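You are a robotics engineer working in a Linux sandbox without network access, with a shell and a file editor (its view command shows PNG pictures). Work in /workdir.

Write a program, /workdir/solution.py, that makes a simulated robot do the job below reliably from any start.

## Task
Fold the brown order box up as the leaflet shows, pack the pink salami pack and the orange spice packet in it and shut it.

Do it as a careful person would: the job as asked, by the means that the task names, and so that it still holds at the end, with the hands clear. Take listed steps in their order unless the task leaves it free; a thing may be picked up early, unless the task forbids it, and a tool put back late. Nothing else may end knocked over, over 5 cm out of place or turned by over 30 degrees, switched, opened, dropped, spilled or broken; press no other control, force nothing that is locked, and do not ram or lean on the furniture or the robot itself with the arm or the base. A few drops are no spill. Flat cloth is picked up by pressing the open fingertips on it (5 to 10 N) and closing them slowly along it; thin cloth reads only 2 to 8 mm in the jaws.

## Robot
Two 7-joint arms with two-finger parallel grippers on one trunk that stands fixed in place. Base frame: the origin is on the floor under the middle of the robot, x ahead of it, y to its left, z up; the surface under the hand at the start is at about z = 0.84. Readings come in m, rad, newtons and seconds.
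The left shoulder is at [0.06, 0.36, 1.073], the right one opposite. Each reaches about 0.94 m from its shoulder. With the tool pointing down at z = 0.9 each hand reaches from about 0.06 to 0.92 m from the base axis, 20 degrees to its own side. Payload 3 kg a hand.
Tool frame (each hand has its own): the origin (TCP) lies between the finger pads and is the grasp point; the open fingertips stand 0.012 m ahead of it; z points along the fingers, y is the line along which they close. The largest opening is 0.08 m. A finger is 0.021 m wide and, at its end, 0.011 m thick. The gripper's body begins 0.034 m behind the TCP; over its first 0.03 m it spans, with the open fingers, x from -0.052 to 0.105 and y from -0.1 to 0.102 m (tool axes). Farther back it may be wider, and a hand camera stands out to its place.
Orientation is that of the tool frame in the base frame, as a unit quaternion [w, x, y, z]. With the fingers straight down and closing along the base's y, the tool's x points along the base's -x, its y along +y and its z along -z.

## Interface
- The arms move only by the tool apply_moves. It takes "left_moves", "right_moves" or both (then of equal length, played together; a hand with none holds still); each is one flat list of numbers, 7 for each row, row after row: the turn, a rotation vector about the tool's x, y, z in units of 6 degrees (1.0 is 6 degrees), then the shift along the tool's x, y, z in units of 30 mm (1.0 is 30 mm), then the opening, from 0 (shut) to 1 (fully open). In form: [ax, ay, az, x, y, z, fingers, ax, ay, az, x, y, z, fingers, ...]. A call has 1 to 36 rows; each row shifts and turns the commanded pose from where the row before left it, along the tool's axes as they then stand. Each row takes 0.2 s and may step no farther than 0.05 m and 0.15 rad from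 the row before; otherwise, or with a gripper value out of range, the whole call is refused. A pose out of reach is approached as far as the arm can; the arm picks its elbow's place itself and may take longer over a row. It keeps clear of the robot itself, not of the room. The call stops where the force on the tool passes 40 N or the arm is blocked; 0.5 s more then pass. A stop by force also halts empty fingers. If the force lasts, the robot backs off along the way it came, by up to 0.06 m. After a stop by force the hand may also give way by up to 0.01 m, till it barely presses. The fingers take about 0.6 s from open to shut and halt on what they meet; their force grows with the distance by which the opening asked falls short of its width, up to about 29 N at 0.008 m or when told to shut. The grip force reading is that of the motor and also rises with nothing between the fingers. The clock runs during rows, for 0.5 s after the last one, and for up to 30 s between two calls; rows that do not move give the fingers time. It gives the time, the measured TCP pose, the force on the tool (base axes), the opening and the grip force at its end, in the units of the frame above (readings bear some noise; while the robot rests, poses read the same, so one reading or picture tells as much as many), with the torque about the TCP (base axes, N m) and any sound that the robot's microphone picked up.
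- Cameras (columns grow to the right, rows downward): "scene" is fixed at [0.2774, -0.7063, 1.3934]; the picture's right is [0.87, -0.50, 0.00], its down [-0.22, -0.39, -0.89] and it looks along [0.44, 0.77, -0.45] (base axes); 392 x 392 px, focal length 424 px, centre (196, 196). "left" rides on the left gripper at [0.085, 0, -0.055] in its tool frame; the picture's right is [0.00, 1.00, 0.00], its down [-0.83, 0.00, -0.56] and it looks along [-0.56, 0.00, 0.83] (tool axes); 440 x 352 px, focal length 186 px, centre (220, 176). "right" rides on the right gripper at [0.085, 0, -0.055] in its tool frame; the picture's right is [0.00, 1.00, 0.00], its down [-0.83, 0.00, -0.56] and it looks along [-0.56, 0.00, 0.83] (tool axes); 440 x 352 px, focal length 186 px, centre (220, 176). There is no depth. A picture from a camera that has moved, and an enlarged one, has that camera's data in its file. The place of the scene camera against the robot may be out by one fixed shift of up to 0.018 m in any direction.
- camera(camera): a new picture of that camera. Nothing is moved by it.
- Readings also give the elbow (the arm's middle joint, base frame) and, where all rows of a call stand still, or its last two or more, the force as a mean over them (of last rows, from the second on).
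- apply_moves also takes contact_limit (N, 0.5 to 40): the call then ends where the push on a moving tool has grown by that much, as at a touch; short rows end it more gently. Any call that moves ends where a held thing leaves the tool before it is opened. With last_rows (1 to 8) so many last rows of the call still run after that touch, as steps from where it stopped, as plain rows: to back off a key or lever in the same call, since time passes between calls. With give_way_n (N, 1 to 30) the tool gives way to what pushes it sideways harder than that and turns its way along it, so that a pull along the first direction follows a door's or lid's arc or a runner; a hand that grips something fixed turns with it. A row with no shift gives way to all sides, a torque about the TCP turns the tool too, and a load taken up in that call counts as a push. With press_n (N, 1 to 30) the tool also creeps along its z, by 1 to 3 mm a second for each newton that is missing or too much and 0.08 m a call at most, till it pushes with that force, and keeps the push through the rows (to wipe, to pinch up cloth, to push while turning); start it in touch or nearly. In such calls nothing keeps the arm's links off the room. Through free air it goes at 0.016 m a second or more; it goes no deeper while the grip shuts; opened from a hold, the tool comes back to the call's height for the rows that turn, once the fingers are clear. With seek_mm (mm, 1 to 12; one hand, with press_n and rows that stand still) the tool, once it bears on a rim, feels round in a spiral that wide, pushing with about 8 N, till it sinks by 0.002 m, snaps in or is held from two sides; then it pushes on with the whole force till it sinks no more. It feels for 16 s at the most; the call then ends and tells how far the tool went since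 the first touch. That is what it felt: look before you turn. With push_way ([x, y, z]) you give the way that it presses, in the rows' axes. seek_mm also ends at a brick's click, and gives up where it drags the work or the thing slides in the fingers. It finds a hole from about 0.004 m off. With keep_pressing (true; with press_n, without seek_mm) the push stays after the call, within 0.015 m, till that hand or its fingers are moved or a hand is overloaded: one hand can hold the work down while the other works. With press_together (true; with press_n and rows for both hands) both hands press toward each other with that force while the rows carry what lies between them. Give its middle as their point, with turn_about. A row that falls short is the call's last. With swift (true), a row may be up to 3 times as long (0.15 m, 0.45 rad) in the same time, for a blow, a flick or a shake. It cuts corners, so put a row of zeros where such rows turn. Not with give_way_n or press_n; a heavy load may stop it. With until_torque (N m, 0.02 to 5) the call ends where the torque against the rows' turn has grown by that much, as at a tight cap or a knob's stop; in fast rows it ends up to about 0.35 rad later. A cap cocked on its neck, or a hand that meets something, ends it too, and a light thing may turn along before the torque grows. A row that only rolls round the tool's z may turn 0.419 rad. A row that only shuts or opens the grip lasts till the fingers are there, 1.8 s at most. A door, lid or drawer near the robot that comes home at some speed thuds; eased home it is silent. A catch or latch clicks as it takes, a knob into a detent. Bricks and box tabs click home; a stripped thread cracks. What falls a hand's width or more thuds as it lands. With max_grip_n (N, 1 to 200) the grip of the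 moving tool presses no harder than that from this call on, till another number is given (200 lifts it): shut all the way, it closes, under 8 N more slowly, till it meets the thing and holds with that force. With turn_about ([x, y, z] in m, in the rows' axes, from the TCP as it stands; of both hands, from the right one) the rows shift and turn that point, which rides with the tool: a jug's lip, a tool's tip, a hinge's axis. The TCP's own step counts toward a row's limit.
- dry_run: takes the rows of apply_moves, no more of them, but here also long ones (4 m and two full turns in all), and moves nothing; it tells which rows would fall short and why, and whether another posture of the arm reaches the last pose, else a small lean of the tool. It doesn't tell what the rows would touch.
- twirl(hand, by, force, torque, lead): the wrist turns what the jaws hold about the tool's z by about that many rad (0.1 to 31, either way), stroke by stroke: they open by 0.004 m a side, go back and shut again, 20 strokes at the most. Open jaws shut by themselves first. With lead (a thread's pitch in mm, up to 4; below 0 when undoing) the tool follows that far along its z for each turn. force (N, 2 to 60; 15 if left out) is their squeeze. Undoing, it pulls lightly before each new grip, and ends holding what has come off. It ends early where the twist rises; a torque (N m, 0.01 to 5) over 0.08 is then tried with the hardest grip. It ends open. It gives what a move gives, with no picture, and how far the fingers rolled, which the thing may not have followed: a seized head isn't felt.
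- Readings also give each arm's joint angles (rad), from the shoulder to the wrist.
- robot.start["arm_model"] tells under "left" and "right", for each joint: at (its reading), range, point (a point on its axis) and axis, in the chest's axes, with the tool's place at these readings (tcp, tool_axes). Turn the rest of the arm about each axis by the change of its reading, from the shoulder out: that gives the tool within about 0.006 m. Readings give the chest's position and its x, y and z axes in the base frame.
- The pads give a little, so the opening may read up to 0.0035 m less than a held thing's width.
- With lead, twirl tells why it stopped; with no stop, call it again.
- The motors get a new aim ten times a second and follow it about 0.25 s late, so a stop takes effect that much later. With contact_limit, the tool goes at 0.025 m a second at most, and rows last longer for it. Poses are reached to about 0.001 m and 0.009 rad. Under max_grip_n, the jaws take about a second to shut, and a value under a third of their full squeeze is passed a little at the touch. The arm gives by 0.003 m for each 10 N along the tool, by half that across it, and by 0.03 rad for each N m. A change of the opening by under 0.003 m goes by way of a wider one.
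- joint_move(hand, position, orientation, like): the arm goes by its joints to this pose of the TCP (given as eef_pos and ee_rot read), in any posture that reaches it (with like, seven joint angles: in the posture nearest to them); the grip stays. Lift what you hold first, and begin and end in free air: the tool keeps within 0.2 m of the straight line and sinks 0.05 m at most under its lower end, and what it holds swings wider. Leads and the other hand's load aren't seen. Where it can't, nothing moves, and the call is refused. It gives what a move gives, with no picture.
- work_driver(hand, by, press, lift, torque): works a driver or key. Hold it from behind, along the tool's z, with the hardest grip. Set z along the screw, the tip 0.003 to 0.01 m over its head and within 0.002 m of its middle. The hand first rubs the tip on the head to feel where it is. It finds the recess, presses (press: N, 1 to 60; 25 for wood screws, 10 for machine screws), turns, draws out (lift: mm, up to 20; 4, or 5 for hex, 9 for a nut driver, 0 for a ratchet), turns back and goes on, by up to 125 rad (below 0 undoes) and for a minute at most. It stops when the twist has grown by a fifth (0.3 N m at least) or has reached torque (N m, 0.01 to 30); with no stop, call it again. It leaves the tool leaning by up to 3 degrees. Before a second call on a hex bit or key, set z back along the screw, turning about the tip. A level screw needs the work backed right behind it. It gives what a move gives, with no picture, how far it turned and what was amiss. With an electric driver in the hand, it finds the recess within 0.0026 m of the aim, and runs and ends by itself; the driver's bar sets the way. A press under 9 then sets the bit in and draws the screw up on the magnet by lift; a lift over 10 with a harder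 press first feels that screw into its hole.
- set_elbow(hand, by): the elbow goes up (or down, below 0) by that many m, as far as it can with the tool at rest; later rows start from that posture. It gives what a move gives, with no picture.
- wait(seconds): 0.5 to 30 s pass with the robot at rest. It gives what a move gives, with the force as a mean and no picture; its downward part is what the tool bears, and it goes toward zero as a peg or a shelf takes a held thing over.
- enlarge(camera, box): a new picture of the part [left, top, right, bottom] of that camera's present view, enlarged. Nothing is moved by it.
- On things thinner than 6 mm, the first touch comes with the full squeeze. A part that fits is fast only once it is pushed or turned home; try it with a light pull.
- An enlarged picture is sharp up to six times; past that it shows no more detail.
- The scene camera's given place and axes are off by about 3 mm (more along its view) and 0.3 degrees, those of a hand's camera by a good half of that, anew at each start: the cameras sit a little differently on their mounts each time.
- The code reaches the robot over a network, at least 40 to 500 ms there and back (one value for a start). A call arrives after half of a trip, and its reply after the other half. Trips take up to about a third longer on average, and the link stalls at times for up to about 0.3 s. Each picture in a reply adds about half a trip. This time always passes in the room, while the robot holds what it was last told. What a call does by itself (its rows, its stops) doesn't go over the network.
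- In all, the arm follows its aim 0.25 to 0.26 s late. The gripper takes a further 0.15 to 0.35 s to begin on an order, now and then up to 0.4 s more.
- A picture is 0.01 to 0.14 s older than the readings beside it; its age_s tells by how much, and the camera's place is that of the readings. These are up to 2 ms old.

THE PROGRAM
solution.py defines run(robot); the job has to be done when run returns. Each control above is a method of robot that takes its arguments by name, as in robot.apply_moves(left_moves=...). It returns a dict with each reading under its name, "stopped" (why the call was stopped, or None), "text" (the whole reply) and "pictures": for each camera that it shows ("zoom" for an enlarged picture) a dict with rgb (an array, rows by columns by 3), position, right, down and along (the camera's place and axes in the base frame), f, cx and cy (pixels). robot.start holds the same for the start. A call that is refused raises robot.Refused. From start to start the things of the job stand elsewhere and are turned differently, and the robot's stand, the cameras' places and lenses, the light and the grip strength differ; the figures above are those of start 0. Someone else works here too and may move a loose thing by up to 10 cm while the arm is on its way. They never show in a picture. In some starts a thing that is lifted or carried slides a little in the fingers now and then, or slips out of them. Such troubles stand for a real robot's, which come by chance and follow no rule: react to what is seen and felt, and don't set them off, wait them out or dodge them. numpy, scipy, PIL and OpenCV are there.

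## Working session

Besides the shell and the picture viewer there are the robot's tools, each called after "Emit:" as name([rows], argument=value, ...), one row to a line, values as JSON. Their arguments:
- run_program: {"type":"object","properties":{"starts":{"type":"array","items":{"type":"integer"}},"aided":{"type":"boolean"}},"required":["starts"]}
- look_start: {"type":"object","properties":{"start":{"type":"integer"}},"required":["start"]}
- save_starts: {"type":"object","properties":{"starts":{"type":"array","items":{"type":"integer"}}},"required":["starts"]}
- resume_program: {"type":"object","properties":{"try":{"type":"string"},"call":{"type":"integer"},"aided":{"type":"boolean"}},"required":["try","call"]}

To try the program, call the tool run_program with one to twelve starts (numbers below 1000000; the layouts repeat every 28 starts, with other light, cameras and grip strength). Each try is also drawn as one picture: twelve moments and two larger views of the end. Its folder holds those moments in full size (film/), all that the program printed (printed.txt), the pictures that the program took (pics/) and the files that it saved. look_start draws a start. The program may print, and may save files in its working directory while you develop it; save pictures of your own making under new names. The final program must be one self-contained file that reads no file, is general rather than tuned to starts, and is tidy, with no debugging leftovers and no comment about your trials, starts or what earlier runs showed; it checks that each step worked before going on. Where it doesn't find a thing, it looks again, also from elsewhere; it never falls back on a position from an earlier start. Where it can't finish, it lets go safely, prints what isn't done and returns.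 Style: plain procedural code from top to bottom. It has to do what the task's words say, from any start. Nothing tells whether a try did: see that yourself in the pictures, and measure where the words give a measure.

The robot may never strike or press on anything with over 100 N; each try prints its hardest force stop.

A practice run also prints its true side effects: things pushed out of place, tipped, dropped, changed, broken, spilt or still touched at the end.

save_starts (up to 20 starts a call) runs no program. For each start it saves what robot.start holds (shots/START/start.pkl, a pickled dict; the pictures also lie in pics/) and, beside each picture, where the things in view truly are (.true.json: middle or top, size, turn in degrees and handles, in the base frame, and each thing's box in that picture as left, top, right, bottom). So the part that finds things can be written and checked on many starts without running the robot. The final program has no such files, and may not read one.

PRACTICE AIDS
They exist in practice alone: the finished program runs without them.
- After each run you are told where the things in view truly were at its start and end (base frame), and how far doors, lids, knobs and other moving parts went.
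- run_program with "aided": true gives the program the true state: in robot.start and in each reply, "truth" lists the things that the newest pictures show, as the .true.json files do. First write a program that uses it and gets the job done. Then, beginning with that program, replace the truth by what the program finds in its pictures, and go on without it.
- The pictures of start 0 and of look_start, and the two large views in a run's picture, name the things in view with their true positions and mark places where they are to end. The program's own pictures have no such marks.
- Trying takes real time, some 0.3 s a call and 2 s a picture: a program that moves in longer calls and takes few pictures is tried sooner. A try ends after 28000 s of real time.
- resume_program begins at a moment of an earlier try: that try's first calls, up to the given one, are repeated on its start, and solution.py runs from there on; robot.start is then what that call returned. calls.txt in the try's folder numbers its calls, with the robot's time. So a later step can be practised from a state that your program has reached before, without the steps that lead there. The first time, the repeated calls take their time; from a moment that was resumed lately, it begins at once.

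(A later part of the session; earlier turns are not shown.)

```bash
cd /workdir; cat dev/p4_steps.py
```

```text
# ---------------------------------------------------------------- laying the blank ready

def counter_goal(inward, along, yaw):
    """The (x, y, yaw) of a place given from the counter's edge."""
    x, y, _ = rot_z(scene['bearing']) @ [scene['edge'] + inward, along, 0]
    return x, y, yaw + scene['bearing']


def work_line(tray_room):
    """How far along the counter the box is worked on: clear of tray and leaflet, within both arms' reach."""
    shoulder = SHOULDER[RIGHT] @ rot_z(scene['bearing'])[:2, :2]
    within_reach = shoulder[1] + np.sqrt(max(0, 745 ** 2 - (scene['edge'] + 70 - shoulder[0]) ** 2))
    return max(scene['tray'][1] + tray_room, scene['leaflet'][1] + 40, within_reach)


def work_place(tray_room):
    return counter_goal(np.clip(578 - scene['edge'], 58, 80), work_line(tray_room), -90)


def crowding(points, ahead=0, beside=0):
    """How far points on the counter come into the room of the tray or, with some margins, of the leaflet."""
    points = points * unit(-scene['bearing'])
    tray = 125 - np.abs(points - complex(*scene['tray']))
    leaflet = np.minimum(points.real + ahead - scene['leaflet'][0], scene['leaflet'][1] + beside - points.imag) + 10
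    return np.maximum(0, np.maximum(tray, leaflet))


def danger(place, yaw):
    """How far the flat blank crowds other things, or is too near to falling off the counter."""
    outline = place[..., None] + RIM_PLACE[::12] @ [1, 1j, 0] * unit(yaw)[..., None]
    inward = ((place + BLANK_MIDDLE * unit(yaw)) * unit(-scene['bearing'])).real - scene['edge']
    return crowding(outline).max(-1) + np.maximum(0, 60 - inward)


def slid(place, yaw, edge, way, length):
    """The blank's place and yaw after a finger has pushed at a point of its edge."""
    moment = (np.conj(edge - BLANK_MIDDLE) * way).imag
    travel = length / (1 + (moment / BLANK_RADIUS) ** 2)
    turn = np.degrees(travel * moment / BLANK_RADIUS ** 2)
    return place + BLANK_MIDDLE * (unit(yaw) - unit(yaw + turn)) + way * travel * unit(yaw + turn / 2), yaw + turn


def misplacement(place, yaw, goal):
    shift = place + BLANK_MIDDLE * unit(yaw) - complex(*goal[:2]) - BLANK_MIDDLE * unit(goal[2])
    return np.hypot(np.abs(shift), 2.5 * (yaw - goal[2]))


def choose_push(place, yaw, goal, useless):
    """The first push (edge point, way, length) of the best row of pushes toward the goal, or None."""
    best, least = None, misplacement(place, yaw, goal) - 4
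    places, yaws, firsts = np.array([place]), np.array([yaw]), None
    for depth in range(6):
        after, turned_to = slid(places[:, None, None], yaws[:, None, None], PUSH_EDGES[:, None], PUSH_WAYS[:, None], PUSH_LENGTHS)
        finger = after + (PUSH_EDGES - 22 * PUSH_WAYS)[:, None] * unit(turned_to)
        dangers = danger(after, turned_to)
        allowed = ((np.abs(finger - complex(*SHOULDER[LEFT])) < 790) & (crowding(finger, 20, 100) == 0)
                   & (np.abs(turned_to - turned_to[..., :1]) < 35) & (dangers < dangers[..., :1] + 1))
        allowed[:, np.isin(PUSH_EDGES, useless)] = False
        pushes = np.argwhere(np.logical_and.accumulate(allowed, axis=2) & (PUSH_LENGTHS > 0))
        if not len(pushes):
            break
        places, yaws = after[tuple(pushes.T)], turned_to[tuple(pushes.T)]
        firsts = firsts[pushes[:, 0]] if depth else pushes[:, 1:]
        costs = misplacement(places, yaws, goal) + 2 * dangers[tuple(pushes.T)] + 9 * depth
        order = np.argsort(costs)
        if costs[order[0]] < least:
            (point, length), least = firsts[order[0]], costs[order[0]]
            best = PUSH_EDGES[point], PUSH_WAYS[point], PUSH_LENGTHS[length]
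        cells = np.round(np.c_[places.real / 25, places.imag / 25, yaws / 8])[order]
        kept = order[np.sort(np.unique(cells, axis=0, return_index=True)[1])[:120]]
        places, yaws, firsts = places[kept], yaws[kept], firsts[kept]
    return best


def push_blank(robot, edge, way, length):
    place, yaw = complex(state['x'], state['y']), state['yaw']

    def finger(travel, gap, height=CARD / 2):
        now, turned_to = slid(place, yaw, edge, way, travel)
        normal = way * unit(turned_to)
        slant = turned_to + np.angle(way, deg=True) - scene['bearing']
        point = now + edge * unit(turned_to) - normal * (gap + 9 * abs(cos(slant)) + FLANK * abs(sin(slant)))
        droop = np.interp(scene['edge'] - (point * unit(-scene['bearing'])).real, (25, 90), (0, 12))
        return np.array([point.real, point.imag, scene['height'] + height - droop + 12]), tool(180 + scene['bearing']), NARROW

    move(robot, LEFT, finger(0, 11, 40), finger(0, 11, 7), step=45)
    sink_to(robot, LEFT, finger(0, 11))
    move(robot, LEFT, *[finger(travel, 0) for travel in np.linspace(0, length, length // 12 + 2)],
         finger(length, 0), finger(length, 6, 3), finger(length, 8, 40))
    place, yaw = slid(place, yaw, edge, way, length)
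    state.update(x=place.real, y=place.imag, yaw=yaw)


def ready_place():
    """Where the flat blank is to lie: turned so far that the left hand reaches beyond its tuck."""
    for yaw in range(-52, -27, 4):
        goal = counter_goal(62, work_line(320), yaw)
        wrist = complex(*goal[:2]) + (-45 + 313j) * unit(goal[2])
        if abs(wrist - complex(*SHOULDER[LEFT])) < 760:
            break
    return goal


def lay_blank_ready(robot):
    """Push the blank by its edges to where both hands reach what they need of it."""
    goal, before, chosen, useless = ready_place(), None, None, []
    for _ in range(20):
        look_at_blank(robot)
        state['yaw'] = (state['yaw'] - goal[2] + 180) % 360 - 180 + goal[2]
        place = complex(state['x'], state['y'])
        useless = useless + [chosen[0]] if chosen and misplacement(place, state['yaw'], before) < 3 else []
        before = state['x'], state['y'], state['yaw']
        off = misplacement(place, state['yaw'], goal)
        chosen = off > 20 and choose_push(place, state['yaw'], goal, useless)
        if not chosen:
            break
        with suppress(Failed):
            push_blank(robot, *chosen)
    require(off < 45, 'the flat box could not be laid ready')


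# ---------------------------------------------------------------- back and front wall

def hold_base(robot, u):
    axes = tool(-90, 25)
    move(robot, RIGHT, put([u, 0, 30], axes, NARROW, (9, 0, 12)), put([u, 0, 16], axes, NARROW, (9, 0, 12)), step=20)
    bear_down(robot, RIGHT, 24)


def lift_edge(robot, hand, force, way, arc, axis, stages):
    """Lift a flat flap by pushing against its edge while rising along `arc`, a function of the angle."""
    push_till_felt(robot, hand, force, way)
    for first, last in zip(stages, stages[1:]):
        angles = np.linspace(first, last, int((last - first) / 2.3) + 2)[1:]
        push(robot, hand, force, turned((first + 5) * np.array(axis)) @ way,
             *[shifted(hand, arc(angle) - arc(first)) for angle in angles])


def lift_lid_end(robot):
    """Bend the back wall up a little, so that a finger gets under the far end of the lid."""
    edge, way = np.array([-100, 181.8, 0]), np.array([0.33, -0.944, 0])

    def arc(angle):
        return np.array([0, 135.4 * cos(angle), 135.4 * sin(angle)])

    def finger(point):
        return put(point, tool(199), NARROW, (0, -FLANK, 12))

    move(robot, LEFT, finger(edge - 10 * way + 60 * UP), finger(edge - 10 * way + 7 * UP), step=40)
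    sink_to(robot, LEFT, finger(edge - 10 * way + UP))
    lift_edge(robot, LEFT, 8, way, arc, (1, 0, 0), (0, 14, 42))
    low = edge + arc(12) - arc(0)
    move(robot, LEFT, *[shifted(LEFT, arc(angle) - arc(42) - (42 - angle) / 7 * way) for angle in np.linspace(38.5, 14, 8)],
         finger(low - 7 * way), finger(low - 13 * way), finger(low - 30 * way + 50 * UP))


def tuck_pinch_pose(back_wall, lid, tuck, opening=0, rise=0, lean=0):
    """The fingers on the end of the tuck, in line with it, for these angles of the three creases."""
    point = (lid_hinge(back_wall) + rot_x(back_wall + lid) @ [-45, 89.7, 0]
             + rot_x(back_wall + lid + tuck) @ [0, 45, 0] + rise * UP)
    return put(point, rot_x(back_wall + lid + tuck - 90) @ tool(180, lean), opening, (0, 0, 0))


def fold_back_wall(robot):
    """Raise the back wall with the lid on it, and fold it far over so that it stays up."""
    def scoop(angle, radius, opening=80):
        point = [-45, 46.4 + radius * cos(angle), radius * sin(angle)]
        return put(point, rot_x(-20) @ tool(180), opening, (0, opening / 2, 0))

    go_near(robot, RIGHT, put([120, -40, 230], tool(-90, 10)))
    swing_to(robot, RIGHT, put([60, -20, 150], tool(-90, 25)), [-0.1, 0.8, 0.85, 1.6, -1, 0.7, 0.3])
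    if card_point('tuck', 0, 251)[2] < 25:
        hold_base(robot, -30)
        look(robot, [LEFT])
        lift_lid_end(robot)
        ease_off(robot, RIGHT)
        move(robot, RIGHT, shifted(RIGHT, [0, 0, 25]), step=8)
    hold_base(robot, 60)
    look(robot, [LEFT], {'back wall': max(12, state['back wall'])})
    require(card_point('tuck', 0, 251)[2] > 22, 'the lid did not come up off the counter')

    now = bearing(card_point('tuck', 0, 251)[1:] - [46.4, 0])
    move(robot, LEFT, scoop(now + 15, 244), scoop(now, 222), step=40)
    move(robot, LEFT, scoop(now - 7.5, 212), step=15)
    move(robot, LEFT, *[scoop(angle, 202, np.interp(angle, (50, 75), (80, 24))) for angle in np.arange(now - 7.5, 85, 3.3)])
    move(robot, LEFT, scoop(88, 195, 24), step=12)
    move(robot, LEFT, tuck_pinch_pose(90, 12, 4, 24), step=12)
    state.update({'back wall': 90, 'lid': 3, 'tuck': 1})
    pinch(robot, LEFT, 'tuck')
    move(robot, RIGHT, shifted(RIGHT, [0, -10, 20]), shifted(RIGHT, [70, -55, 55]), shifted(RIGHT, [150, -170, 130]), step=40)

    for first, last, lid, tuck in ((90, 110, 12, 10), (110, 130, 10, 6), (130, 148, 5, 0), (148, 120, 3, 0), (120, 81, 3, 0)):
        angles = np.linspace(first, last, abs(last - first) // 5 + 2)[1:]
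        move(robot, LEFT, *[tuck_pinch_pose(angle, lid, tuck, rise=1) for angle in angles], step=48, swing=8)
    done.add('back wall folded')
    drag_to_edge(robot)


def drag_to_edge(robot):
    """Drag the blank by its tuck till the front wall sticks out over the counter's edge, and let go."""
    carry(robot, LEFT, counter_goal(60, work_line(340) + 25, (state['yaw'] - scene['bearing'] - 90) / 2))
    carry(robot, LEFT, counter_goal(53, work_line(340) + 5, -90))
    grip(robot, LEFT, 56)
    move(robot, LEFT, backed_off(aim[LEFT], 50))
    look(robot, BOTH, {'back wall': 66})


def overhang():
    """How far the front wall's crease, at the right hand's place, lies in from the counter's edge."""
    return (put([62, -46.4, 0], np.eye(3), spot=(0, 0, 0))[0] @ rot_z(scene['bearing']))[0] - scene['edge']


def raise_back_wall(robot):
    if 'back wall folded' not in done:
        fold_back_wall(robot)
    for _ in range(2):
        if -20 < overhang() < 22 and abs(state['yaw'] + 90 - scene['bearing']) < 12:
            break
        pose = tuck_pinch_pose(state['back wall'], state['lid'], state['tuck'], 50)
        move(robot, LEFT, backed_off(pose, 50, 30), backed_off(pose, 40), pose)
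        pinch(robot, LEFT, 'tuck')
        move(robot, LEFT, tuck_pinch_pose(81, 3, 0, rise=1), step=12)
        drag_to_edge(robot)
    require(state['back wall'] > 50, 'the back wall does not stay up')
    require(-20 < overhang() < 22, "the front wall does not stick out over the counter's edge")


def front_pinch_pose(side, u, lean, angle, opening=0, rise=0):
    """The fingers on the front wall's upper edge, near one of its ends."""
    point = [side * u, -46.4 - 50 * cos(angle), 1.5 + 50 * sin(angle) + rise]
    return put(point, rot_x(90 - angle) @ tool(90 - 90 * side, lean), opening, (0, 0, 0))


def turn_up_front_wall(robot):
    """Pinch the front wall where it sticks out, turn it up, and slide the blank back onto the counter."""
    def wall(angle, opening=0, rise=0):
        return front_pinch_pose(RIGHT, 62, 12, angle, opening, rise)

    grip(robot, RIGHT, 40)
    swing_to(robot, RIGHT, backed_off(wall(0, 40), 45, 120), [0.91, 0.74, 0.26, 2.08, -2.06, 1.57, 1.19])
    move(robot, RIGHT, backed_off(wall(0, 40), 45), step=40)
    move(robot, RIGHT, wall(0, 40), step=15)
    pinch(robot, RIGHT, 'front wall')
    state['front wall'] = 44
    move(robot, RIGHT, *[wall(angle) for angle in np.linspace(0, 98, 19)[1:]], wall(92), wall(86, rise=0.5))
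    carry(robot, RIGHT, work_place(340))
    move(robot, RIGHT, *[wall(angle) for angle in (78, 70, 62, 54)])
    grip(robot, RIGHT, 40)
    move(robot, RIGHT, backed_off(aim[RIGHT], 40), backed_off(aim[RIGHT], 40, 60))
    look(robot, BOTH, {'front wall': 44})


def fold_front_wall(robot):
    """Raise the front wall, and push it far over so that it stays upright."""
    def finger(angle, radius=50, gap=0):
        point = [-20, -46.4 - gap, 1.5] + rot_x(-angle) @ [0, -radius, -1.5]
        return put(point, tool(-90), NARROW, (-9, 0, 12))

    if state['front wall'] < 25:
        turn_up_front_wall(robot)
        require(state['front wall'] > 25, 'the front wall did not come up')
    holder = tool(0, 25)
    move(robot, RIGHT, put([145, 0, 90], holder, 72), put([145, 0, 30], holder, 72), step=40)
    move(robot, RIGHT, put([145, 0, 12], holder, 72, (9, 0, 12)), step=20)
    bear_down(robot, RIGHT, 30)

    now = np.interp(state['front wall'], (40, 90), (20, 90))
    move(robot, LEFT, finger(80, 110, 50), finger(now, 50, 14), step=40)
    move(robot, LEFT, *[finger(angle) for angle in np.linspace(now, 130, 22)], step=8)
    move(robot, LEFT, *[finger(angle) for angle in np.linspace(130, 146, 6)])
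    push(robot, LEFT, 28, np.array([0, 0.4, -0.92]), *[aim[LEFT]] * 12)
    move(robot, LEFT, *[finger(angle) for angle in np.linspace(150, 80, 19)])
    move(robot, LEFT, finger(75, 50, 10), shifted(LEFT, [-80, -20, 70]))
    ease_off(robot, RIGHT)
    move(robot, RIGHT, shifted(RIGHT, [20, 0, 80]))
    look(robot, BOTH, {'front wall': 84, ('front ear', LEFT): -9, ('front ear', RIGHT): -9})
    require(state['front wall'] > 77, 'the front wall does not stay upright')


# ---------------------------------------------------------------- the side walls

def hold_front_wall(robot, hand):
    """Pinch the front wall, and hold the box down by it."""
    u, lean = (62, 34) if hand == LEFT else (56, 28)
    pose = front_pinch_pose(hand, u, lean, state['front wall'], 32)
    move(robot, hand, backed_off(pose, 60, 60), backed_off(pose, 45), step=40)
    move(robot, hand, pose, step=15)
    pinch(robot, hand, 'front wall')
    move(robot, hand, front_pinch_pose(hand, u, lean, 88, rise=0.5))
    state['front wall'] = 88
    bear_down(robot, hand, 12)


def release(robot, hand, opening):
    ease_off(robot, hand)
    grip(robot, hand, opening)
    move(robot, hand, backed_off(aim[hand], 60))


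def fold_back_ear(robot, side):
    """Push the ear in by its outer corner, then stroke it against the back wall."""
    wall = state['back wall']
    pushed_wall, leans = (max(76, wall), (28, 28, 25, 18, 15)) if side == RIGHT else (88, (20, 20, 14, 8, 8))

    def corner(ear, wall, yaw, lean, gap):
        point = [0, 46.4, 1.5] + rot_x(wall) @ [side * (84.9 + 42.6 * cos(ear)), 42, 42.6 * sin(ear)]
        return put(point, tool(-90 + side * yaw, lean), 80, (3, side * (54 + gap), 4))

    def stroke(u, gap):
        point = [side * u, 44.9 + 38 * cos(wall) / sin(wall) - gap, 38]
        return put(point, tool(-90, leans[4]), 64, (-9, side * 46, 12))

    start = corner(0, wall, 45, leans[0], 10)
    move(robot, side, backed_off(start, 70, 30), backed_off(start, 40), step=40)
    move(robot, side, start, step=15)
    move(robot, side, corner(0, wall, 45, leans[0], -2), corner(12, pushed_wall, 42, leans[1], -2),
         corner(30, pushed_wall, 25, leans[2], -2), corner(55, (pushed_wall + wall) / 2, 5, leans[3], 0), step=6, swing=4.5)
    move(robot, side, stroke(100, 20), stroke(86, 26), stroke(68, 28), stroke(55, 19), stroke(49, 9), step=8)
    move(robot, side, stroke(55, 20), stroke(68, 29), stroke(86, 31), step=6)
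    move(robot, side, stroke(106, 29), backed_off(stroke(106, 29), 60), step=20)


def fold_front_ear(robot, side):
    """Push the ear in from the front and stroke it against the front wall, keeping well away from its crease."""
    def finger(u, v, z=36):
        return put([side * u, v, z], tool(-90), 48, (9, side * 38, 12))

    move(robot, side, finger(108, -92, 100), finger(108, -92))
    stroke = [finger(108, -45), finger(103, -29), finger(88, -25), finger(72, -25), finger(59, -30), finger(52, -37)]
    require(not move(robot, side, *stroke, step=8, contact_limit=15), 'the front ear jammed')
    move(robot, side, finger(64, -32), finger(92, -32), step=7)
    move(robot, side, finger(110, -32), finger(130, -31, 70))


def lift_side(robot, side):
    """Bend the end of the side strip up, so that a finger gets under it."""
    def arc(angle):
        return np.array([side * 64 * cos(angle), 0, 64 * sin(angle) + min(9, 0.45 * angle)])

    def finger(z):
        return put([side * 224, -24, z], tool(-90), NARROW, (0, side * FLANK, 12))

    move(robot, side, finger(60), step=40)
    move(robot, side, finger(7))
    sink_to(robot, side, finger(1.2))
    lift_edge(robot, side, 6, np.array([-side, 0, 0]), arc, (0, -side, 0), (0, 12, 28, 45))
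    move(robot, side, *[shifted(side, arc(angle) - arc(45)) for angle in (38, 30, 22)])
    move(robot, side, shifted(side, [side * 15, 0, 0]))


def raise_side(robot, side):
    """Scoop the side strip up against the ears, and bend its end over them."""
    def finger(u, z, opening=80, lean=20):
        return put([side * u, -22, z], rot_y(side * lean) @ tool(-90), opening, (0, -side * opening / 2, 12))

    move(robot, side, finger(232, 60), finger(230, 7), finger(214, 7), step=20)
    angles = np.arange(10, 91, 4)
    move(robot, side, *[finger(84.3 + radius * cos(angle), radius * sin(angle) - 11, np.interp(angle, (40, 90), (80, 40)))
                        for angle, radius in zip(angles, np.interp(angles, (8, 30), (128, 123)))])
    move(robot, side, *[finger(88 + 46 * cos(angle), 63 + 46 * sin(angle), 36, angle / 6) for angle in range(100, 171, 10)])
    move(robot, side, finger(52, 92, 36, 28), finger(100, 102, 40), finger(160, 100, 40), step=12)


def wall_pose(side, z, opening, lean=0):
    """The fingers astride a side wall."""
    return put([side * 85, -12, z], tool(-90, lean), opening)


def roll_side(robot, side, lean):
    """Roll the inner wall down over the ears with one finger."""
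    def finger(u, z, opening=64):
        return put([side * u, -12, z], tool(-90, lean), opening, (0, side * opening / 2, 12))

    move(robot, side, finger(190, 135), finger(190, 94), step=40)
    move(robot, side, finger(150, 94), finger(110, 97), finger(75, 92), finger(63, 78), finger(61, 54), step=8)
    move(robot, side, finger(61, 53, 48), finger(61, 53, 32), finger(61, 50, 32), step=4)
    move(robot, side, finger(62, 40, 30), finger(64, 28, 28), finger(68, 26, 24), step=6)


def squeeze_side(robot, side, lean):
    """Squeeze the double wall together. Where its tab sticks on the base, easing the grip lets it go on."""
    move(robot, side, wall_pose(side, 23 + 0.3 * lean, 0, lean), step=2, max_grip_n=200)
    for _ in range(8):
        grip(robot, side, 0, max_grip_n=200)
        if reading[side]['opening'] < 10.3:
            break
        move(robot, side, *[aim[side]] * 4, max_grip_n=3)
    require(7 < reading[side]['opening'] < 12, 'the inner wall did not roll in')
    state.update({('outer wall', side): 90, ('wall top', side): 70, ('inner wall', side): 110})


def click_home(robot, side, heard_before):
    """Slide the lightly closed fingers down the double wall till its tab clicks into the base."""
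    move(robot, side, *[aim[side]] * 4, max_grip_n=5)
    for force in (12, 20, 30, 30):
        if not any('click' in sound for sound in sounds[heard_before:]):
            push(robot, side, force, -UP)
    require(any('click' in sound for sound in sounds[heard_before:]), "the side wall's tab did not click home")
    locked = [(name, side) for name in ('front ear', 'back ear', 'outer wall', 'wall top', 'inner wall')]
    state.update(dict.fromkeys(locked, 90))
    done.update(locked)
    ease_off(robot, side)
    grip(robot, side, 24, max_grip_n=200)


def seat_side_wall(robot, side):
    """Press a side wall fully home with the palm."""
    move(robot, side, wall_pose(side, 30, 24), step=15)
    move(robot, side, wall_pose(side, 21, 24), step=5)
    push_till_felt(robot, side, 25, -UP)


def raise_outer_wall(robot, side):
    """Fold in a side's ears and raise its strip, while the other hand holds the front wall."""
    hold_front_wall(robot, -side)
    look(robot, [side])
    if state['outer wall', side] > 20:
        return
    ears = {('back ear', side): 80, ('front ear', side): 85}
    fold_back_ear(robot, side)
    fold_front_ear(robot, side)
    look(robot, [side], {'back wall': state['back wall'] - 10 * (side == RIGHT), **ears})
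    require(all(state[ear] > 30 for ear in ears), 'the ears do not stay folded in')
    state.update(ears)
    done.update(ears)
    lift_side(robot, side)
    raise_side(robot, side)
    held = {key: state[key] for key in ('x', 'y', 'yaw')}
    look(robot, [side], {('outer wall', side): 46, ('wall top', side): 33})
    state.update(held)
    require(state['outer wall', side] > 20, 'the side wall did not come up')


def behind_tuck_pose(angle, radius=203, gap=0):
    """The left hand's far finger behind the end of the upright lid."""
    point = [-45, 46.4 + radius * cos(angle) + gap, 1.5 + radius * sin(angle)]
    return put(point, tool(180, 20), 48, (0, 24, 0))


def hold_back_wall_upright(robot):
    """Change the left hand's hold from the front wall to the tuck; the right one steadies the box meanwhile.

    The back ear passes under the side wall's top only while that is still open.
    """
    def strip(z):
        return put([130, -8, z], tool(-90, 10), 80, (0, 0, 0))

    if state['inner wall', RIGHT] < 70:
        move(robot, RIGHT, strip(175), strip(135), step=40)
        move(robot, RIGHT, strip(92), step=15)
        pinch(robot, RIGHT, 'side strip')
    else:
        move(robot, RIGHT, wall_pose(RIGHT, 130, 50, 10), wall_pose(RIGHT, 27, 50, 10), step=20)
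        grip(robot, RIGHT, 0)
    release(robot, LEFT, 48)
    go_near(robot, LEFT, watch_pose(LEFT))
    now = bearing(card_point('tuck', 0, 251)[1:] - [46.4, 1.5])
    move(robot, LEFT, behind_tuck_pose(now + 18, 260), behind_tuck_pose(now, 240), behind_tuck_pose(now, 204, 22), step=40)
    move(robot, LEFT, *[behind_tuck_pose(angle) for angle in np.linspace(now, 92, 18)])
    move(robot, LEFT, tuck_pinch_pose(88, 8, 4, 24, lean=20), step=8)
    pinch(robot, LEFT, 'tuck')
    bear_down(robot, LEFT, 5)
    release(robot, RIGHT, 80)
    look(robot, [RIGHT], {'back wall': 88, 'lid': 8, 'tuck': 4})
    require(state['back wall'] > 81, 'the back wall did not come upright')


def build_right_side(robot):
    if ('inner wall', RIGHT) in done:
        return
    raise_outer_wall(robot, RIGHT)
    if np.hypot(*box_origin()[:2] - work_place(240)[:2]) > 15:
        ease_off(robot, LEFT)
        carry(robot, LEFT, work_place(240))
        bear_down(robot, LEFT, 12)
        look(robot, [RIGHT])
    hold_back_wall_upright(robot)
    heard_before = len(sounds)
    roll_side(robot, RIGHT, 10)
    squeeze_side(robot, RIGHT, 10)
    click_home(robot, RIGHT, heard_before)
    ease_off(robot, LEFT)
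    grip(robot, LEFT, 48)
    move(robot, LEFT, shifted(LEFT, [0, 22, 0]), step=8)
    seat_side_wall(robot, RIGHT)
    grip(robot, RIGHT, 0)
    bear_down(robot, RIGHT, 16)
    state.update({'back wall': 83, 'lid': 3, 'tuck': 1})


def take_side_wall(robot, side):
    """Hold the box by a side wall, leaning clear of the wing and the other arm, unless the hand does so already."""
    if reading[side]['force'][2] < 8:
        pose = put([85, -14, 38], tool(-90, 38), 30) if side == RIGHT else put([-85, -16, 36], tool(-90, 16), 30)
        move(robot, side, backed_off(pose, 60, 60), backed_off(pose, 50), step=40)
        move(robot, side, pose, step=12)
        grip(robot, side, 0, max_grip_n=200)
        require(7 < reading[side]['opening'] < 13, f'the {NAME[side]} hand did not get hold of the side wall')
        bear_down(robot, side, 14)


def open_lid_wide(robot):
    """Bend the lid back out of the way, with the left hand astride the tuck."""
    def finger(angle, beyond=0):
        radius, lean = np.interp(angle, (0, 70), (108, 125)) + beyond, np.interp(angle, (0, 70), (12, 0))
        point = [-45, 52 + radius * cos(angle), 64 + radius * sin(angle)]
        return put(point, rot_x(lean) @ tool(180, 20), 56, (0, -28, 12))

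    if reading[RIGHT]['force'][2] < 8:
        take_side_wall(robot, RIGHT)
        move(robot, LEFT, finger(lid_elevation() + 12, 65), step=40)
    start = lid_elevation() + 12
    move(robot, LEFT, finger(start), step=10)
    for first, last in ((start, 40), (40, -8), (-8, 60)):
        move(robot, LEFT, *[finger(angle) for angle in np.linspace(first, last, 17)[1:]])
    move(robot, LEFT, shifted(LEFT, [-150, -60, 40]))
    release(robot, RIGHT, 30)
    look(robot, BOTH, {'lid': -45})
    require(state['lid'] < -25, 'the lid does not stay open')


def build_left_side(robot):
    if ('inner wall', LEFT) in done:
        return
    raise_outer_wall(robot, LEFT)
    heard_before = len(sounds)
    roll_side(robot, LEFT, 0)
    squeeze_side(robot, LEFT, 0)
    click_home(robot, LEFT, heard_before)
    seat_side_wall(robot, LEFT)
    release(robot, LEFT, 24)
    release(robot, RIGHT, 32)
    look(robot, BOTH)
```

```bash
cd /workdir; cat dev/p5_lid.py
```

```text
# ---------------------------------------------------------------- the lid's flaps

def lid_point(elevation, u, radius, inward=0):
    """A point of the lid's plane for a lid that rises at `elevation` from straight back."""
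    return lid_hinge(state['back wall']) + rot_x(elevation) @ [u, radius, inward]


def fold_wing(robot, side):
    """Raise the lid by its wing, pinch the wing and turn it in, then smooth it down onto the lid."""
    def under(u, v, z, opening=80):
        return put([side * u, v, z], tool(90 - 90 * side, 45), opening, (0, -side * opening / 2, 12))

    def pinched(elevation, angle, opening=0):
        axes = rot_x(elevation) @ rot_y(-side * angle)
        point = lid_point(elevation, side * 77, 53) + axes @ [side * 37, 0, 0]
        return put(point, axes @ rot_x(-90) @ tool(90 - 90 * side, 52), opening, (0, 0, 0))

    def smoothing(elevation, angle, distance, opening=56):
        point = lid_point(elevation, side * 77, 48) + rot_x(elevation) @ rot_y(-side * angle) @ [side * distance, 0, -1.5]
        return put(point, rot_y(side * 22) @ tool(-90 + side * 12, 15), opening, (0, -side * opening / 2, 12))

    low = lid_point(lid_elevation(), 0, 67) - 30 * UP
    high = lid_hinge(state['back wall']) + [0, 18, 44]
    move(robot, side, under(170, low[1], low[2] + 90), under(150, low[1], low[2] + 10), step=40)
    move(robot, side, under(112, *low[1:]), step=15)
    move(robot, side, *[under(112 - 8 * t, low[1] + (high[1] - low[1]) * t, low[2] + (high[2] - low[2]) * sin(90 * t), 80 - 48 * t)
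                        for t in np.linspace(0, 1, 9)[1:]])
    move(robot, side, pinched(72, 0, 24), step=10)
    pinch(robot, side, 'wing')
    move(robot, side, *[pinched(np.interp(t, (0, 0.4, 1), (72, 48, 55)), 90 * t) for t in np.linspace(0, 1, 17)[1:]], swing=8)
    grip(robot, side, 12)
    move(robot, side, smoothing(48, 90, 30, 24), smoothing(40, 105, 32), smoothing(28, 125, 36), step=6)
    move(robot, side, smoothing(15, 145, 40), smoothing(7, 163, 41), step=6, slack=40)
    move(robot, side, smoothing(12, 150, 38), smoothing(25, 120, 35), smoothing(32, 85, 35), step=4)
    move(robot, side, smoothing(35, 75, 40), smoothing(35, 80, 80))
    move(robot, side, shifted(side, [side * 80, -30, 80]))


def fold_tuck(robot):
    """Raise the lid, pinch the tuck and fold it in while the lid goes back again."""
    axes = tool(180, 20)

    def behind(elevation, radius, opening=80, gap=0):
        return put(lid_point(elevation, -30, radius) + [0, gap + 1.5, 0], axes, opening, (0, opening / 2, 0))

    def pinched(elevation, angle, opening=0):
        point = lid_point(elevation, -30, 89.7) + rot_x(elevation + angle) @ [0, 44, 0]
        return put(point, rot_x(elevation + angle - 90) @ axes, opening, (0, 0, 0))

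    now = lid_elevation()
    move(robot, LEFT, behind(now + 22, 200), behind(now + 4, 172), behind(now - 6, 144, gap=10), step=40)
    move(robot, LEFT, *[behind(e, np.interp(e, (now, 80), (138, 132)), np.interp(e, (45, 80), (80, 24)))
                        for e in np.linspace(now - 6, 78, 11)])
    move(robot, LEFT, pinched(78, 3, 24), step=10)
    pinch(robot, LEFT, 'tuck')
    move(robot, LEFT, *[pinched(78 - 73 * t, 3 + 107 * t) for t in np.linspace(0, 1, 16)[1:]])
    move(robot, LEFT, *[pinched(5 + 25 * t, 110 - 50 * t) for t in np.linspace(0, 1, 11)[1:]])
    grip(robot, LEFT, 30)
    move(robot, LEFT, backed_off(aim[LEFT], 50))


def check_wing(robot, side, hands):
    """From its own side, all that shows of a wing's angle is whether it is past about 50 degrees."""
    look(robot, hands, {('wing', side): 92})
    require(state['wing', side] > 45, f'the {NAME[side]} wing does not stay folded')
    state['wing', side] = 92
    done.add(('wing', side))


def prepare_right_wing(robot):
    take_side_wall(robot, LEFT)
    look(robot, [RIGHT])
    if state['wing', RIGHT] < 45:
        fold_wing(robot, RIGHT)
    release(robot, LEFT, 24)
    check_wing(robot, RIGHT, BOTH)


def prepare_left_wing(robot):
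    take_side_wall(robot, RIGHT)
    look(robot, [LEFT])
    if state['wing', LEFT] < 45:
        fold_wing(robot, LEFT)
    check_wing(robot, LEFT, [LEFT])


def prepare_tuck(robot):
    take_side_wall(robot, RIGHT)
    if state['tuck'] < 35:
        fold_tuck(robot)
    release(robot, RIGHT, 24)
    look(robot, BOTH, {'tuck': 55})
    require(state['tuck'] > 35, 'the tuck does not stay folded')


# ---------------------------------------------------------------- packing

def grasp_pose(middle, direction, height, opening, offset=0j):
    """The right hand across a packet, leaning so that the finger on the side of the tray's rim is the higher one."""
    axes = tool(direction)
    outward = (middle - rot_z(scene['bearing'])[:2, :2] @ scene['tray']) @ axes[:2, 1]
    place = np.array([*middle, scene['height'] + height]) + rot_z(direction) @ [offset.real, offset.imag, 0]
    return place, axes @ rot_x(np.clip(-outward / 4, -5, 5)), opening


def grasp_offset(name, found):
    """How far along and across a packet the hand must be from its middle for the fingers to miss the other one."""
    (length, width), (middle, direction) = PACKETS[name], found[name]
    offsets = np.array([along + across * 1j for along in np.linspace(-length / 2, length / 2, 23) for across in (-4, 0, 4)])
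    fingers = [along + side * (width / 2 + 19) * 1j for along in (-11, 0, 11) for side in BOTH]
    fingers = complex(*middle) + unit(direction) * (offsets[:, None] + fingers)
    room = np.full(len(offsets), 3.)
    for other in found.keys() - {name}:
        local = (fingers - complex(*found[other][0])) * unit(-found[other][1])
        gaps = np.maximum(abs(local.real) - PACKETS[other][0] / 2, abs(local.imag) - PACKETS[other][1] / 2)
        room = np.minimum(room, gaps.min(1))
    return offsets[np.argmax(room - 0.03 * abs(offsets.real) - 0.2 * abs(offsets.imag))]


def pick_up(robot, name):
    """Grasp a packet; gives how far from its middle it is held."""
    width = PACKETS[name][1]
    found = search_packet(robot, name)
    for _ in range(4):
        scene[name] = found[name][0]
        move(robot, RIGHT, grasp_pose(*found[name], PACKET_TOP + 100, 80), step=40)
        closer = find_packets(take_view(robot, RIGHT))
        found.update(closer if name in closer else search_packet(robot, name))
        if np.linalg.norm(found[name][0] - scene[name]) < 10:
            break
    offset = grasp_offset(name, found)
    high, near, down = (grasp_pose(*found[name], PACKET_TOP + rise, width + 14, offset) for rise in (100, 22, 2))
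    move(robot, RIGHT, high, near, step=20)
    move(robot, RIGHT, down, contact_limit=10)
    require(reading[RIGHT]['place'][2] < down[0][2] + 5, f'the fingers did not get down beside the {name}')
    grip(robot, RIGHT, 0, max_grip_n=25)
    require(abs(reading[RIGHT]['opening'] - width) < 7, f'the right hand did not get hold of the {name}')
    return offset.real


def lies_in_box(robot, name, top):
    """Whether a packet is seen lying in the box, with its top that high."""
    view = take_view(robot, RIGHT, view_pose(box_origin(), state['yaw'], 30, 330))
    return any(np.all(np.abs(to_box(unproject(view, pixels, top))[:, :2]) < [88, 52]) for pixels in blobs(view[name], 200))


def pack(robot, name, floor):
    """Lay a packet lengthwise into the box, on what lies `floor` above the counter there."""
    width = PACKETS[name][1]
    if (name, 'lifted') in done and lies_in_box(robot, name, floor + 18):
        return
    offset = np.clip(pick_up(robot, name), -42, 42)
    done.add((name, 'lifted'))
    move(robot, RIGHT, backed_off(aim[RIGHT], 0, 85), step=15)
    look(robot, [LEFT])
    middle = (state['front wall'] - state['back wall']) / 2 + 4
    axes = rot_x(7) @ tool(0)
    move(robot, RIGHT, put([190, -15, 95], axes), put([offset, middle - 8, 95], axes), step=20)
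    require(reading[RIGHT]['opening'] > width - 7, f'the {name} slipped out of the hand')
    move(robot, RIGHT, put([offset, middle, 46], axes), step=8)
    grip(robot, RIGHT, width + 6, max_grip_n=200)
    move(robot, RIGHT, backed_off(aim[RIGHT], 60), step=15)
    require(lies_in_box(robot, name, floor + 18), f'the {name} does not lie in the box')


def pack_salami(robot):
    pack(robot, 'salami pack', 3)


def pack_spice(robot):
    pack(robot, 'spice packet', 21)


# ---------------------------------------------------------------- shutting

def hold_wall_top(robot):
    """Hold the box down with the right fingertips, clear of the lid and of the other arm."""
    def fingers(u, z):
        return put([u, -6, z], tool(0, 40), 56, (3, 0, 12))

    move(robot, RIGHT, fingers(150, 130), fingers(90, 80), step=40)
    move(robot, RIGHT, fingers(90, 66), step=10)
    bear_down(robot, RIGHT, 30)


def leave_wall_top(robot):
    ease_off(robot, RIGHT)
    move(robot, RIGHT, shifted(RIGHT, [0, 0, 12]), shifted(RIGHT, [70, 0, 90]))


def tuck_point(back_wall, elevation, angle, distance):
    """A point on the outer face of the tuck, at a distance from its crease."""
    return (lid_hinge(back_wall) + rot_x(elevation) @ [-30, 89.7, 0]
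            + rot_x(elevation + angle) @ [0, distance, -CARD / 2])


def push_lid_over(robot):
    """Push the lid over with the far finger, which only ever slides outward on the tuck, since inward it would jam."""
    wall, now, tuck = min(state['back wall'], 85), lid_elevation(), state['tuck']

    def finger(elevation, gap=0, rise=0):
        point = tuck_point(wall, elevation, tuck + 6, np.interp(elevation - now, (0, 30, 110), (18, 26, 32)))
        return put(point + [0, gap, rise], tool(180, 10), 80, (9, 40, 12))

    gap = 14 + max(0, 36 * cos(now + tuck))
    move(robot, LEFT, finger(now, gap, 70), step=40)
    move(robot, LEFT, finger(now, gap), step=20)
    for first, last in ((now, (now + 125) / 2), ((now + 125) / 2, 125), (125, 162), (162, 105)):
        move(robot, LEFT, *[finger(elevation) for elevation in np.linspace(first, last, int(abs(last - first) / 4) + 2)])
    move(robot, LEFT, finger(105, 0, 40))


def bring_lid_over(robot):
    """Fold the lid forward, far enough that it stays there."""
    look(robot, BOTH)
    if lid_elevation() < 105:
        hold_wall_top(robot)
        push_lid_over(robot)
        leave_wall_top(robot)
        look(robot, BOTH, {'lid': 38, 'tuck': 48})
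    require(lid_elevation() > 105, 'the lid does not stay forward')


def guide_tuck_in(robot):
    """Bend the tuck under with the near finger, and lower it behind the front wall."""
    def finger(*stage, gap=0):
        point = tuck_point(*stage) + rot_x(stage[1] + stage[2]) @ [0, 0, -gap]
        return put(point, rot_x(6) @ tool(180, 10), 80, (9, -40, 12))

    wall, now, tuck = state['back wall'], lid_elevation(), state['tuck']
    move(robot, LEFT, backed_off(finger(wall, now, tuck, 38, gap=40), 30), finger(wall, now, tuck, 38, gap=12), step=30)
    move(robot, LEFT, finger(wall, (now + 136) / 2, 75, 37), finger(wall, 136, 92, 36), finger(83, 136, 100, 36),
         finger(81, 138, 106, 35), step=5)
    move(robot, LEFT, finger(81, 146, 106, 35), finger(81, 152, 104, 34), finger(82, 156, 102, 32), step=4)


def lid_press_pose(elevation, radius, opening=80):
    """The far finger on the lid; once that is down, the near one stands before the front wall."""
    point = lid_hinge(82) + rot_x(elevation) @ [-30, radius, -CARD / 2]
    return put(point, rot_x(6) @ tool(180, 10), opening, (9, opening / 2, 12))


def sink_tuck(robot):
    """Draw the lid down with the far finger while the near one keeps the tuck behind the front wall."""
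    start, end = aim[LEFT][0], lid_press_pose(160, 35, 62)
    for opening in (76.4, 72.8, 69.2, 65.6, 62):
        move(robot, LEFT, (end[0] + (start - end[0]) * (opening - 62) / 18, end[1], opening))
    move(robot, LEFT, *[lid_press_pose(160, 35, opening) for opening in (66, 71, 76, 80, 80, 80)])


def press_lid_down(robot):
    """Press the lid shut, and squeeze: that draws the back wall upright and pushes the front wall upright."""
    move(robot, LEFT, *[lid_press_pose(160 + 18 * t, 35 + 3 * t) for t in np.linspace(0, 1, 6)], step=6)
    push_till_felt(robot, LEFT, 12, -UP)
    place, axes, _ = shifted(LEFT, [0, 2, 0])
    push(robot, LEFT, 12, -UP, *[(place, axes, opening) for opening in (74, 68, 62, 56, 50, 50, 50, 50)])
    move(robot, LEFT, shifted(LEFT, [0, -2, 8]), step=3)
    move(robot, LEFT, shifted(LEFT, [0, -4, 60]))


def shut_lid(robot):
    hold_wall_top(robot)
    if lid_elevation() < 143:
        guide_tuck_in(robot)
        sink_tuck(robot)
    else:
        move(robot, LEFT, backed_off(lid_press_pose(160, 35), 70), backed_off(lid_press_pose(160, 35), 20), step=40)
    press_lid_down(robot)
    leave_wall_top(robot)
    look(robot, BOTH, {'back wall': 88, 'lid': 92, 'tuck': 88}, height=110)
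    require(lid_elevation() > 171, 'the lid does not stay shut')


# ---------------------------------------------------------------- the job

def let_go(robot):
    """Open both hands and take them clear, each to its own side, the higher one first."""
    for hand in sorted(BOTH, key=lambda hand: -reading[hand]['place'][2]):
        try:
            ease_off(robot, hand)
            grip(robot, hand, min(80, reading[hand]['opening'] + 16), max_grip_n=200)
            place, axes, opening = backed_off(aim[hand], 50)
            aside = max(0, 200 - hand * (state['y'] - place[1]))
            clear = place + [0, -hand * aside, max(0, scene['height'] + 220 - place[2])]
            move(robot, hand, (place, axes, opening), (clear, axes, opening), step=20, slack=150)
        except (Failed, robot.Refused) as trouble:
            print(f'while letting go: {trouble}')


def attempt(robot, step):
    """Do a step; where it fails, let go, look again and try anew."""
    for tries in range(3):
        try:
            if tries and step not in (survey, lay_blank_ready):
                look(robot, BOTH)
            step(robot)
            return True
        except (Failed, robot.Refused) as trouble:
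            print(f'{step.__name__}: {trouble}')
            let_go(robot)
    return False


STEPS = [survey, lay_blank_ready, calibrate, raise_back_wall, fold_front_wall, build_right_side, open_lid_wide,
         build_left_side, prepare_right_wing, prepare_left_wing, prepare_tuck, pack_salami, pack_spice,
         bring_lid_over, shut_lid]


def begin(robot):
    note(robot.start)
    scene.update(height=840., bearing=0.)
    state.update(dict.fromkeys(CREASES, 0), x=0., y=0., yaw=0., blur=0.)
    state.update({('mount', hand, k): 0. for hand in BOTH for k in range(6)})
    for hand in BOTH:
        aim[hand] = (reading[hand]['place'], reading[hand]['axes'], 80)


def run(robot):
    begin(robot)
    for number, step in enumerate(STEPS):
        if not attempt(robot, step):
            print('Not done:', ', '.join(left.__name__.replace('_', ' ') for left in STEPS[number:]))
            return
    print('The box is folded, packed and shut.')
```

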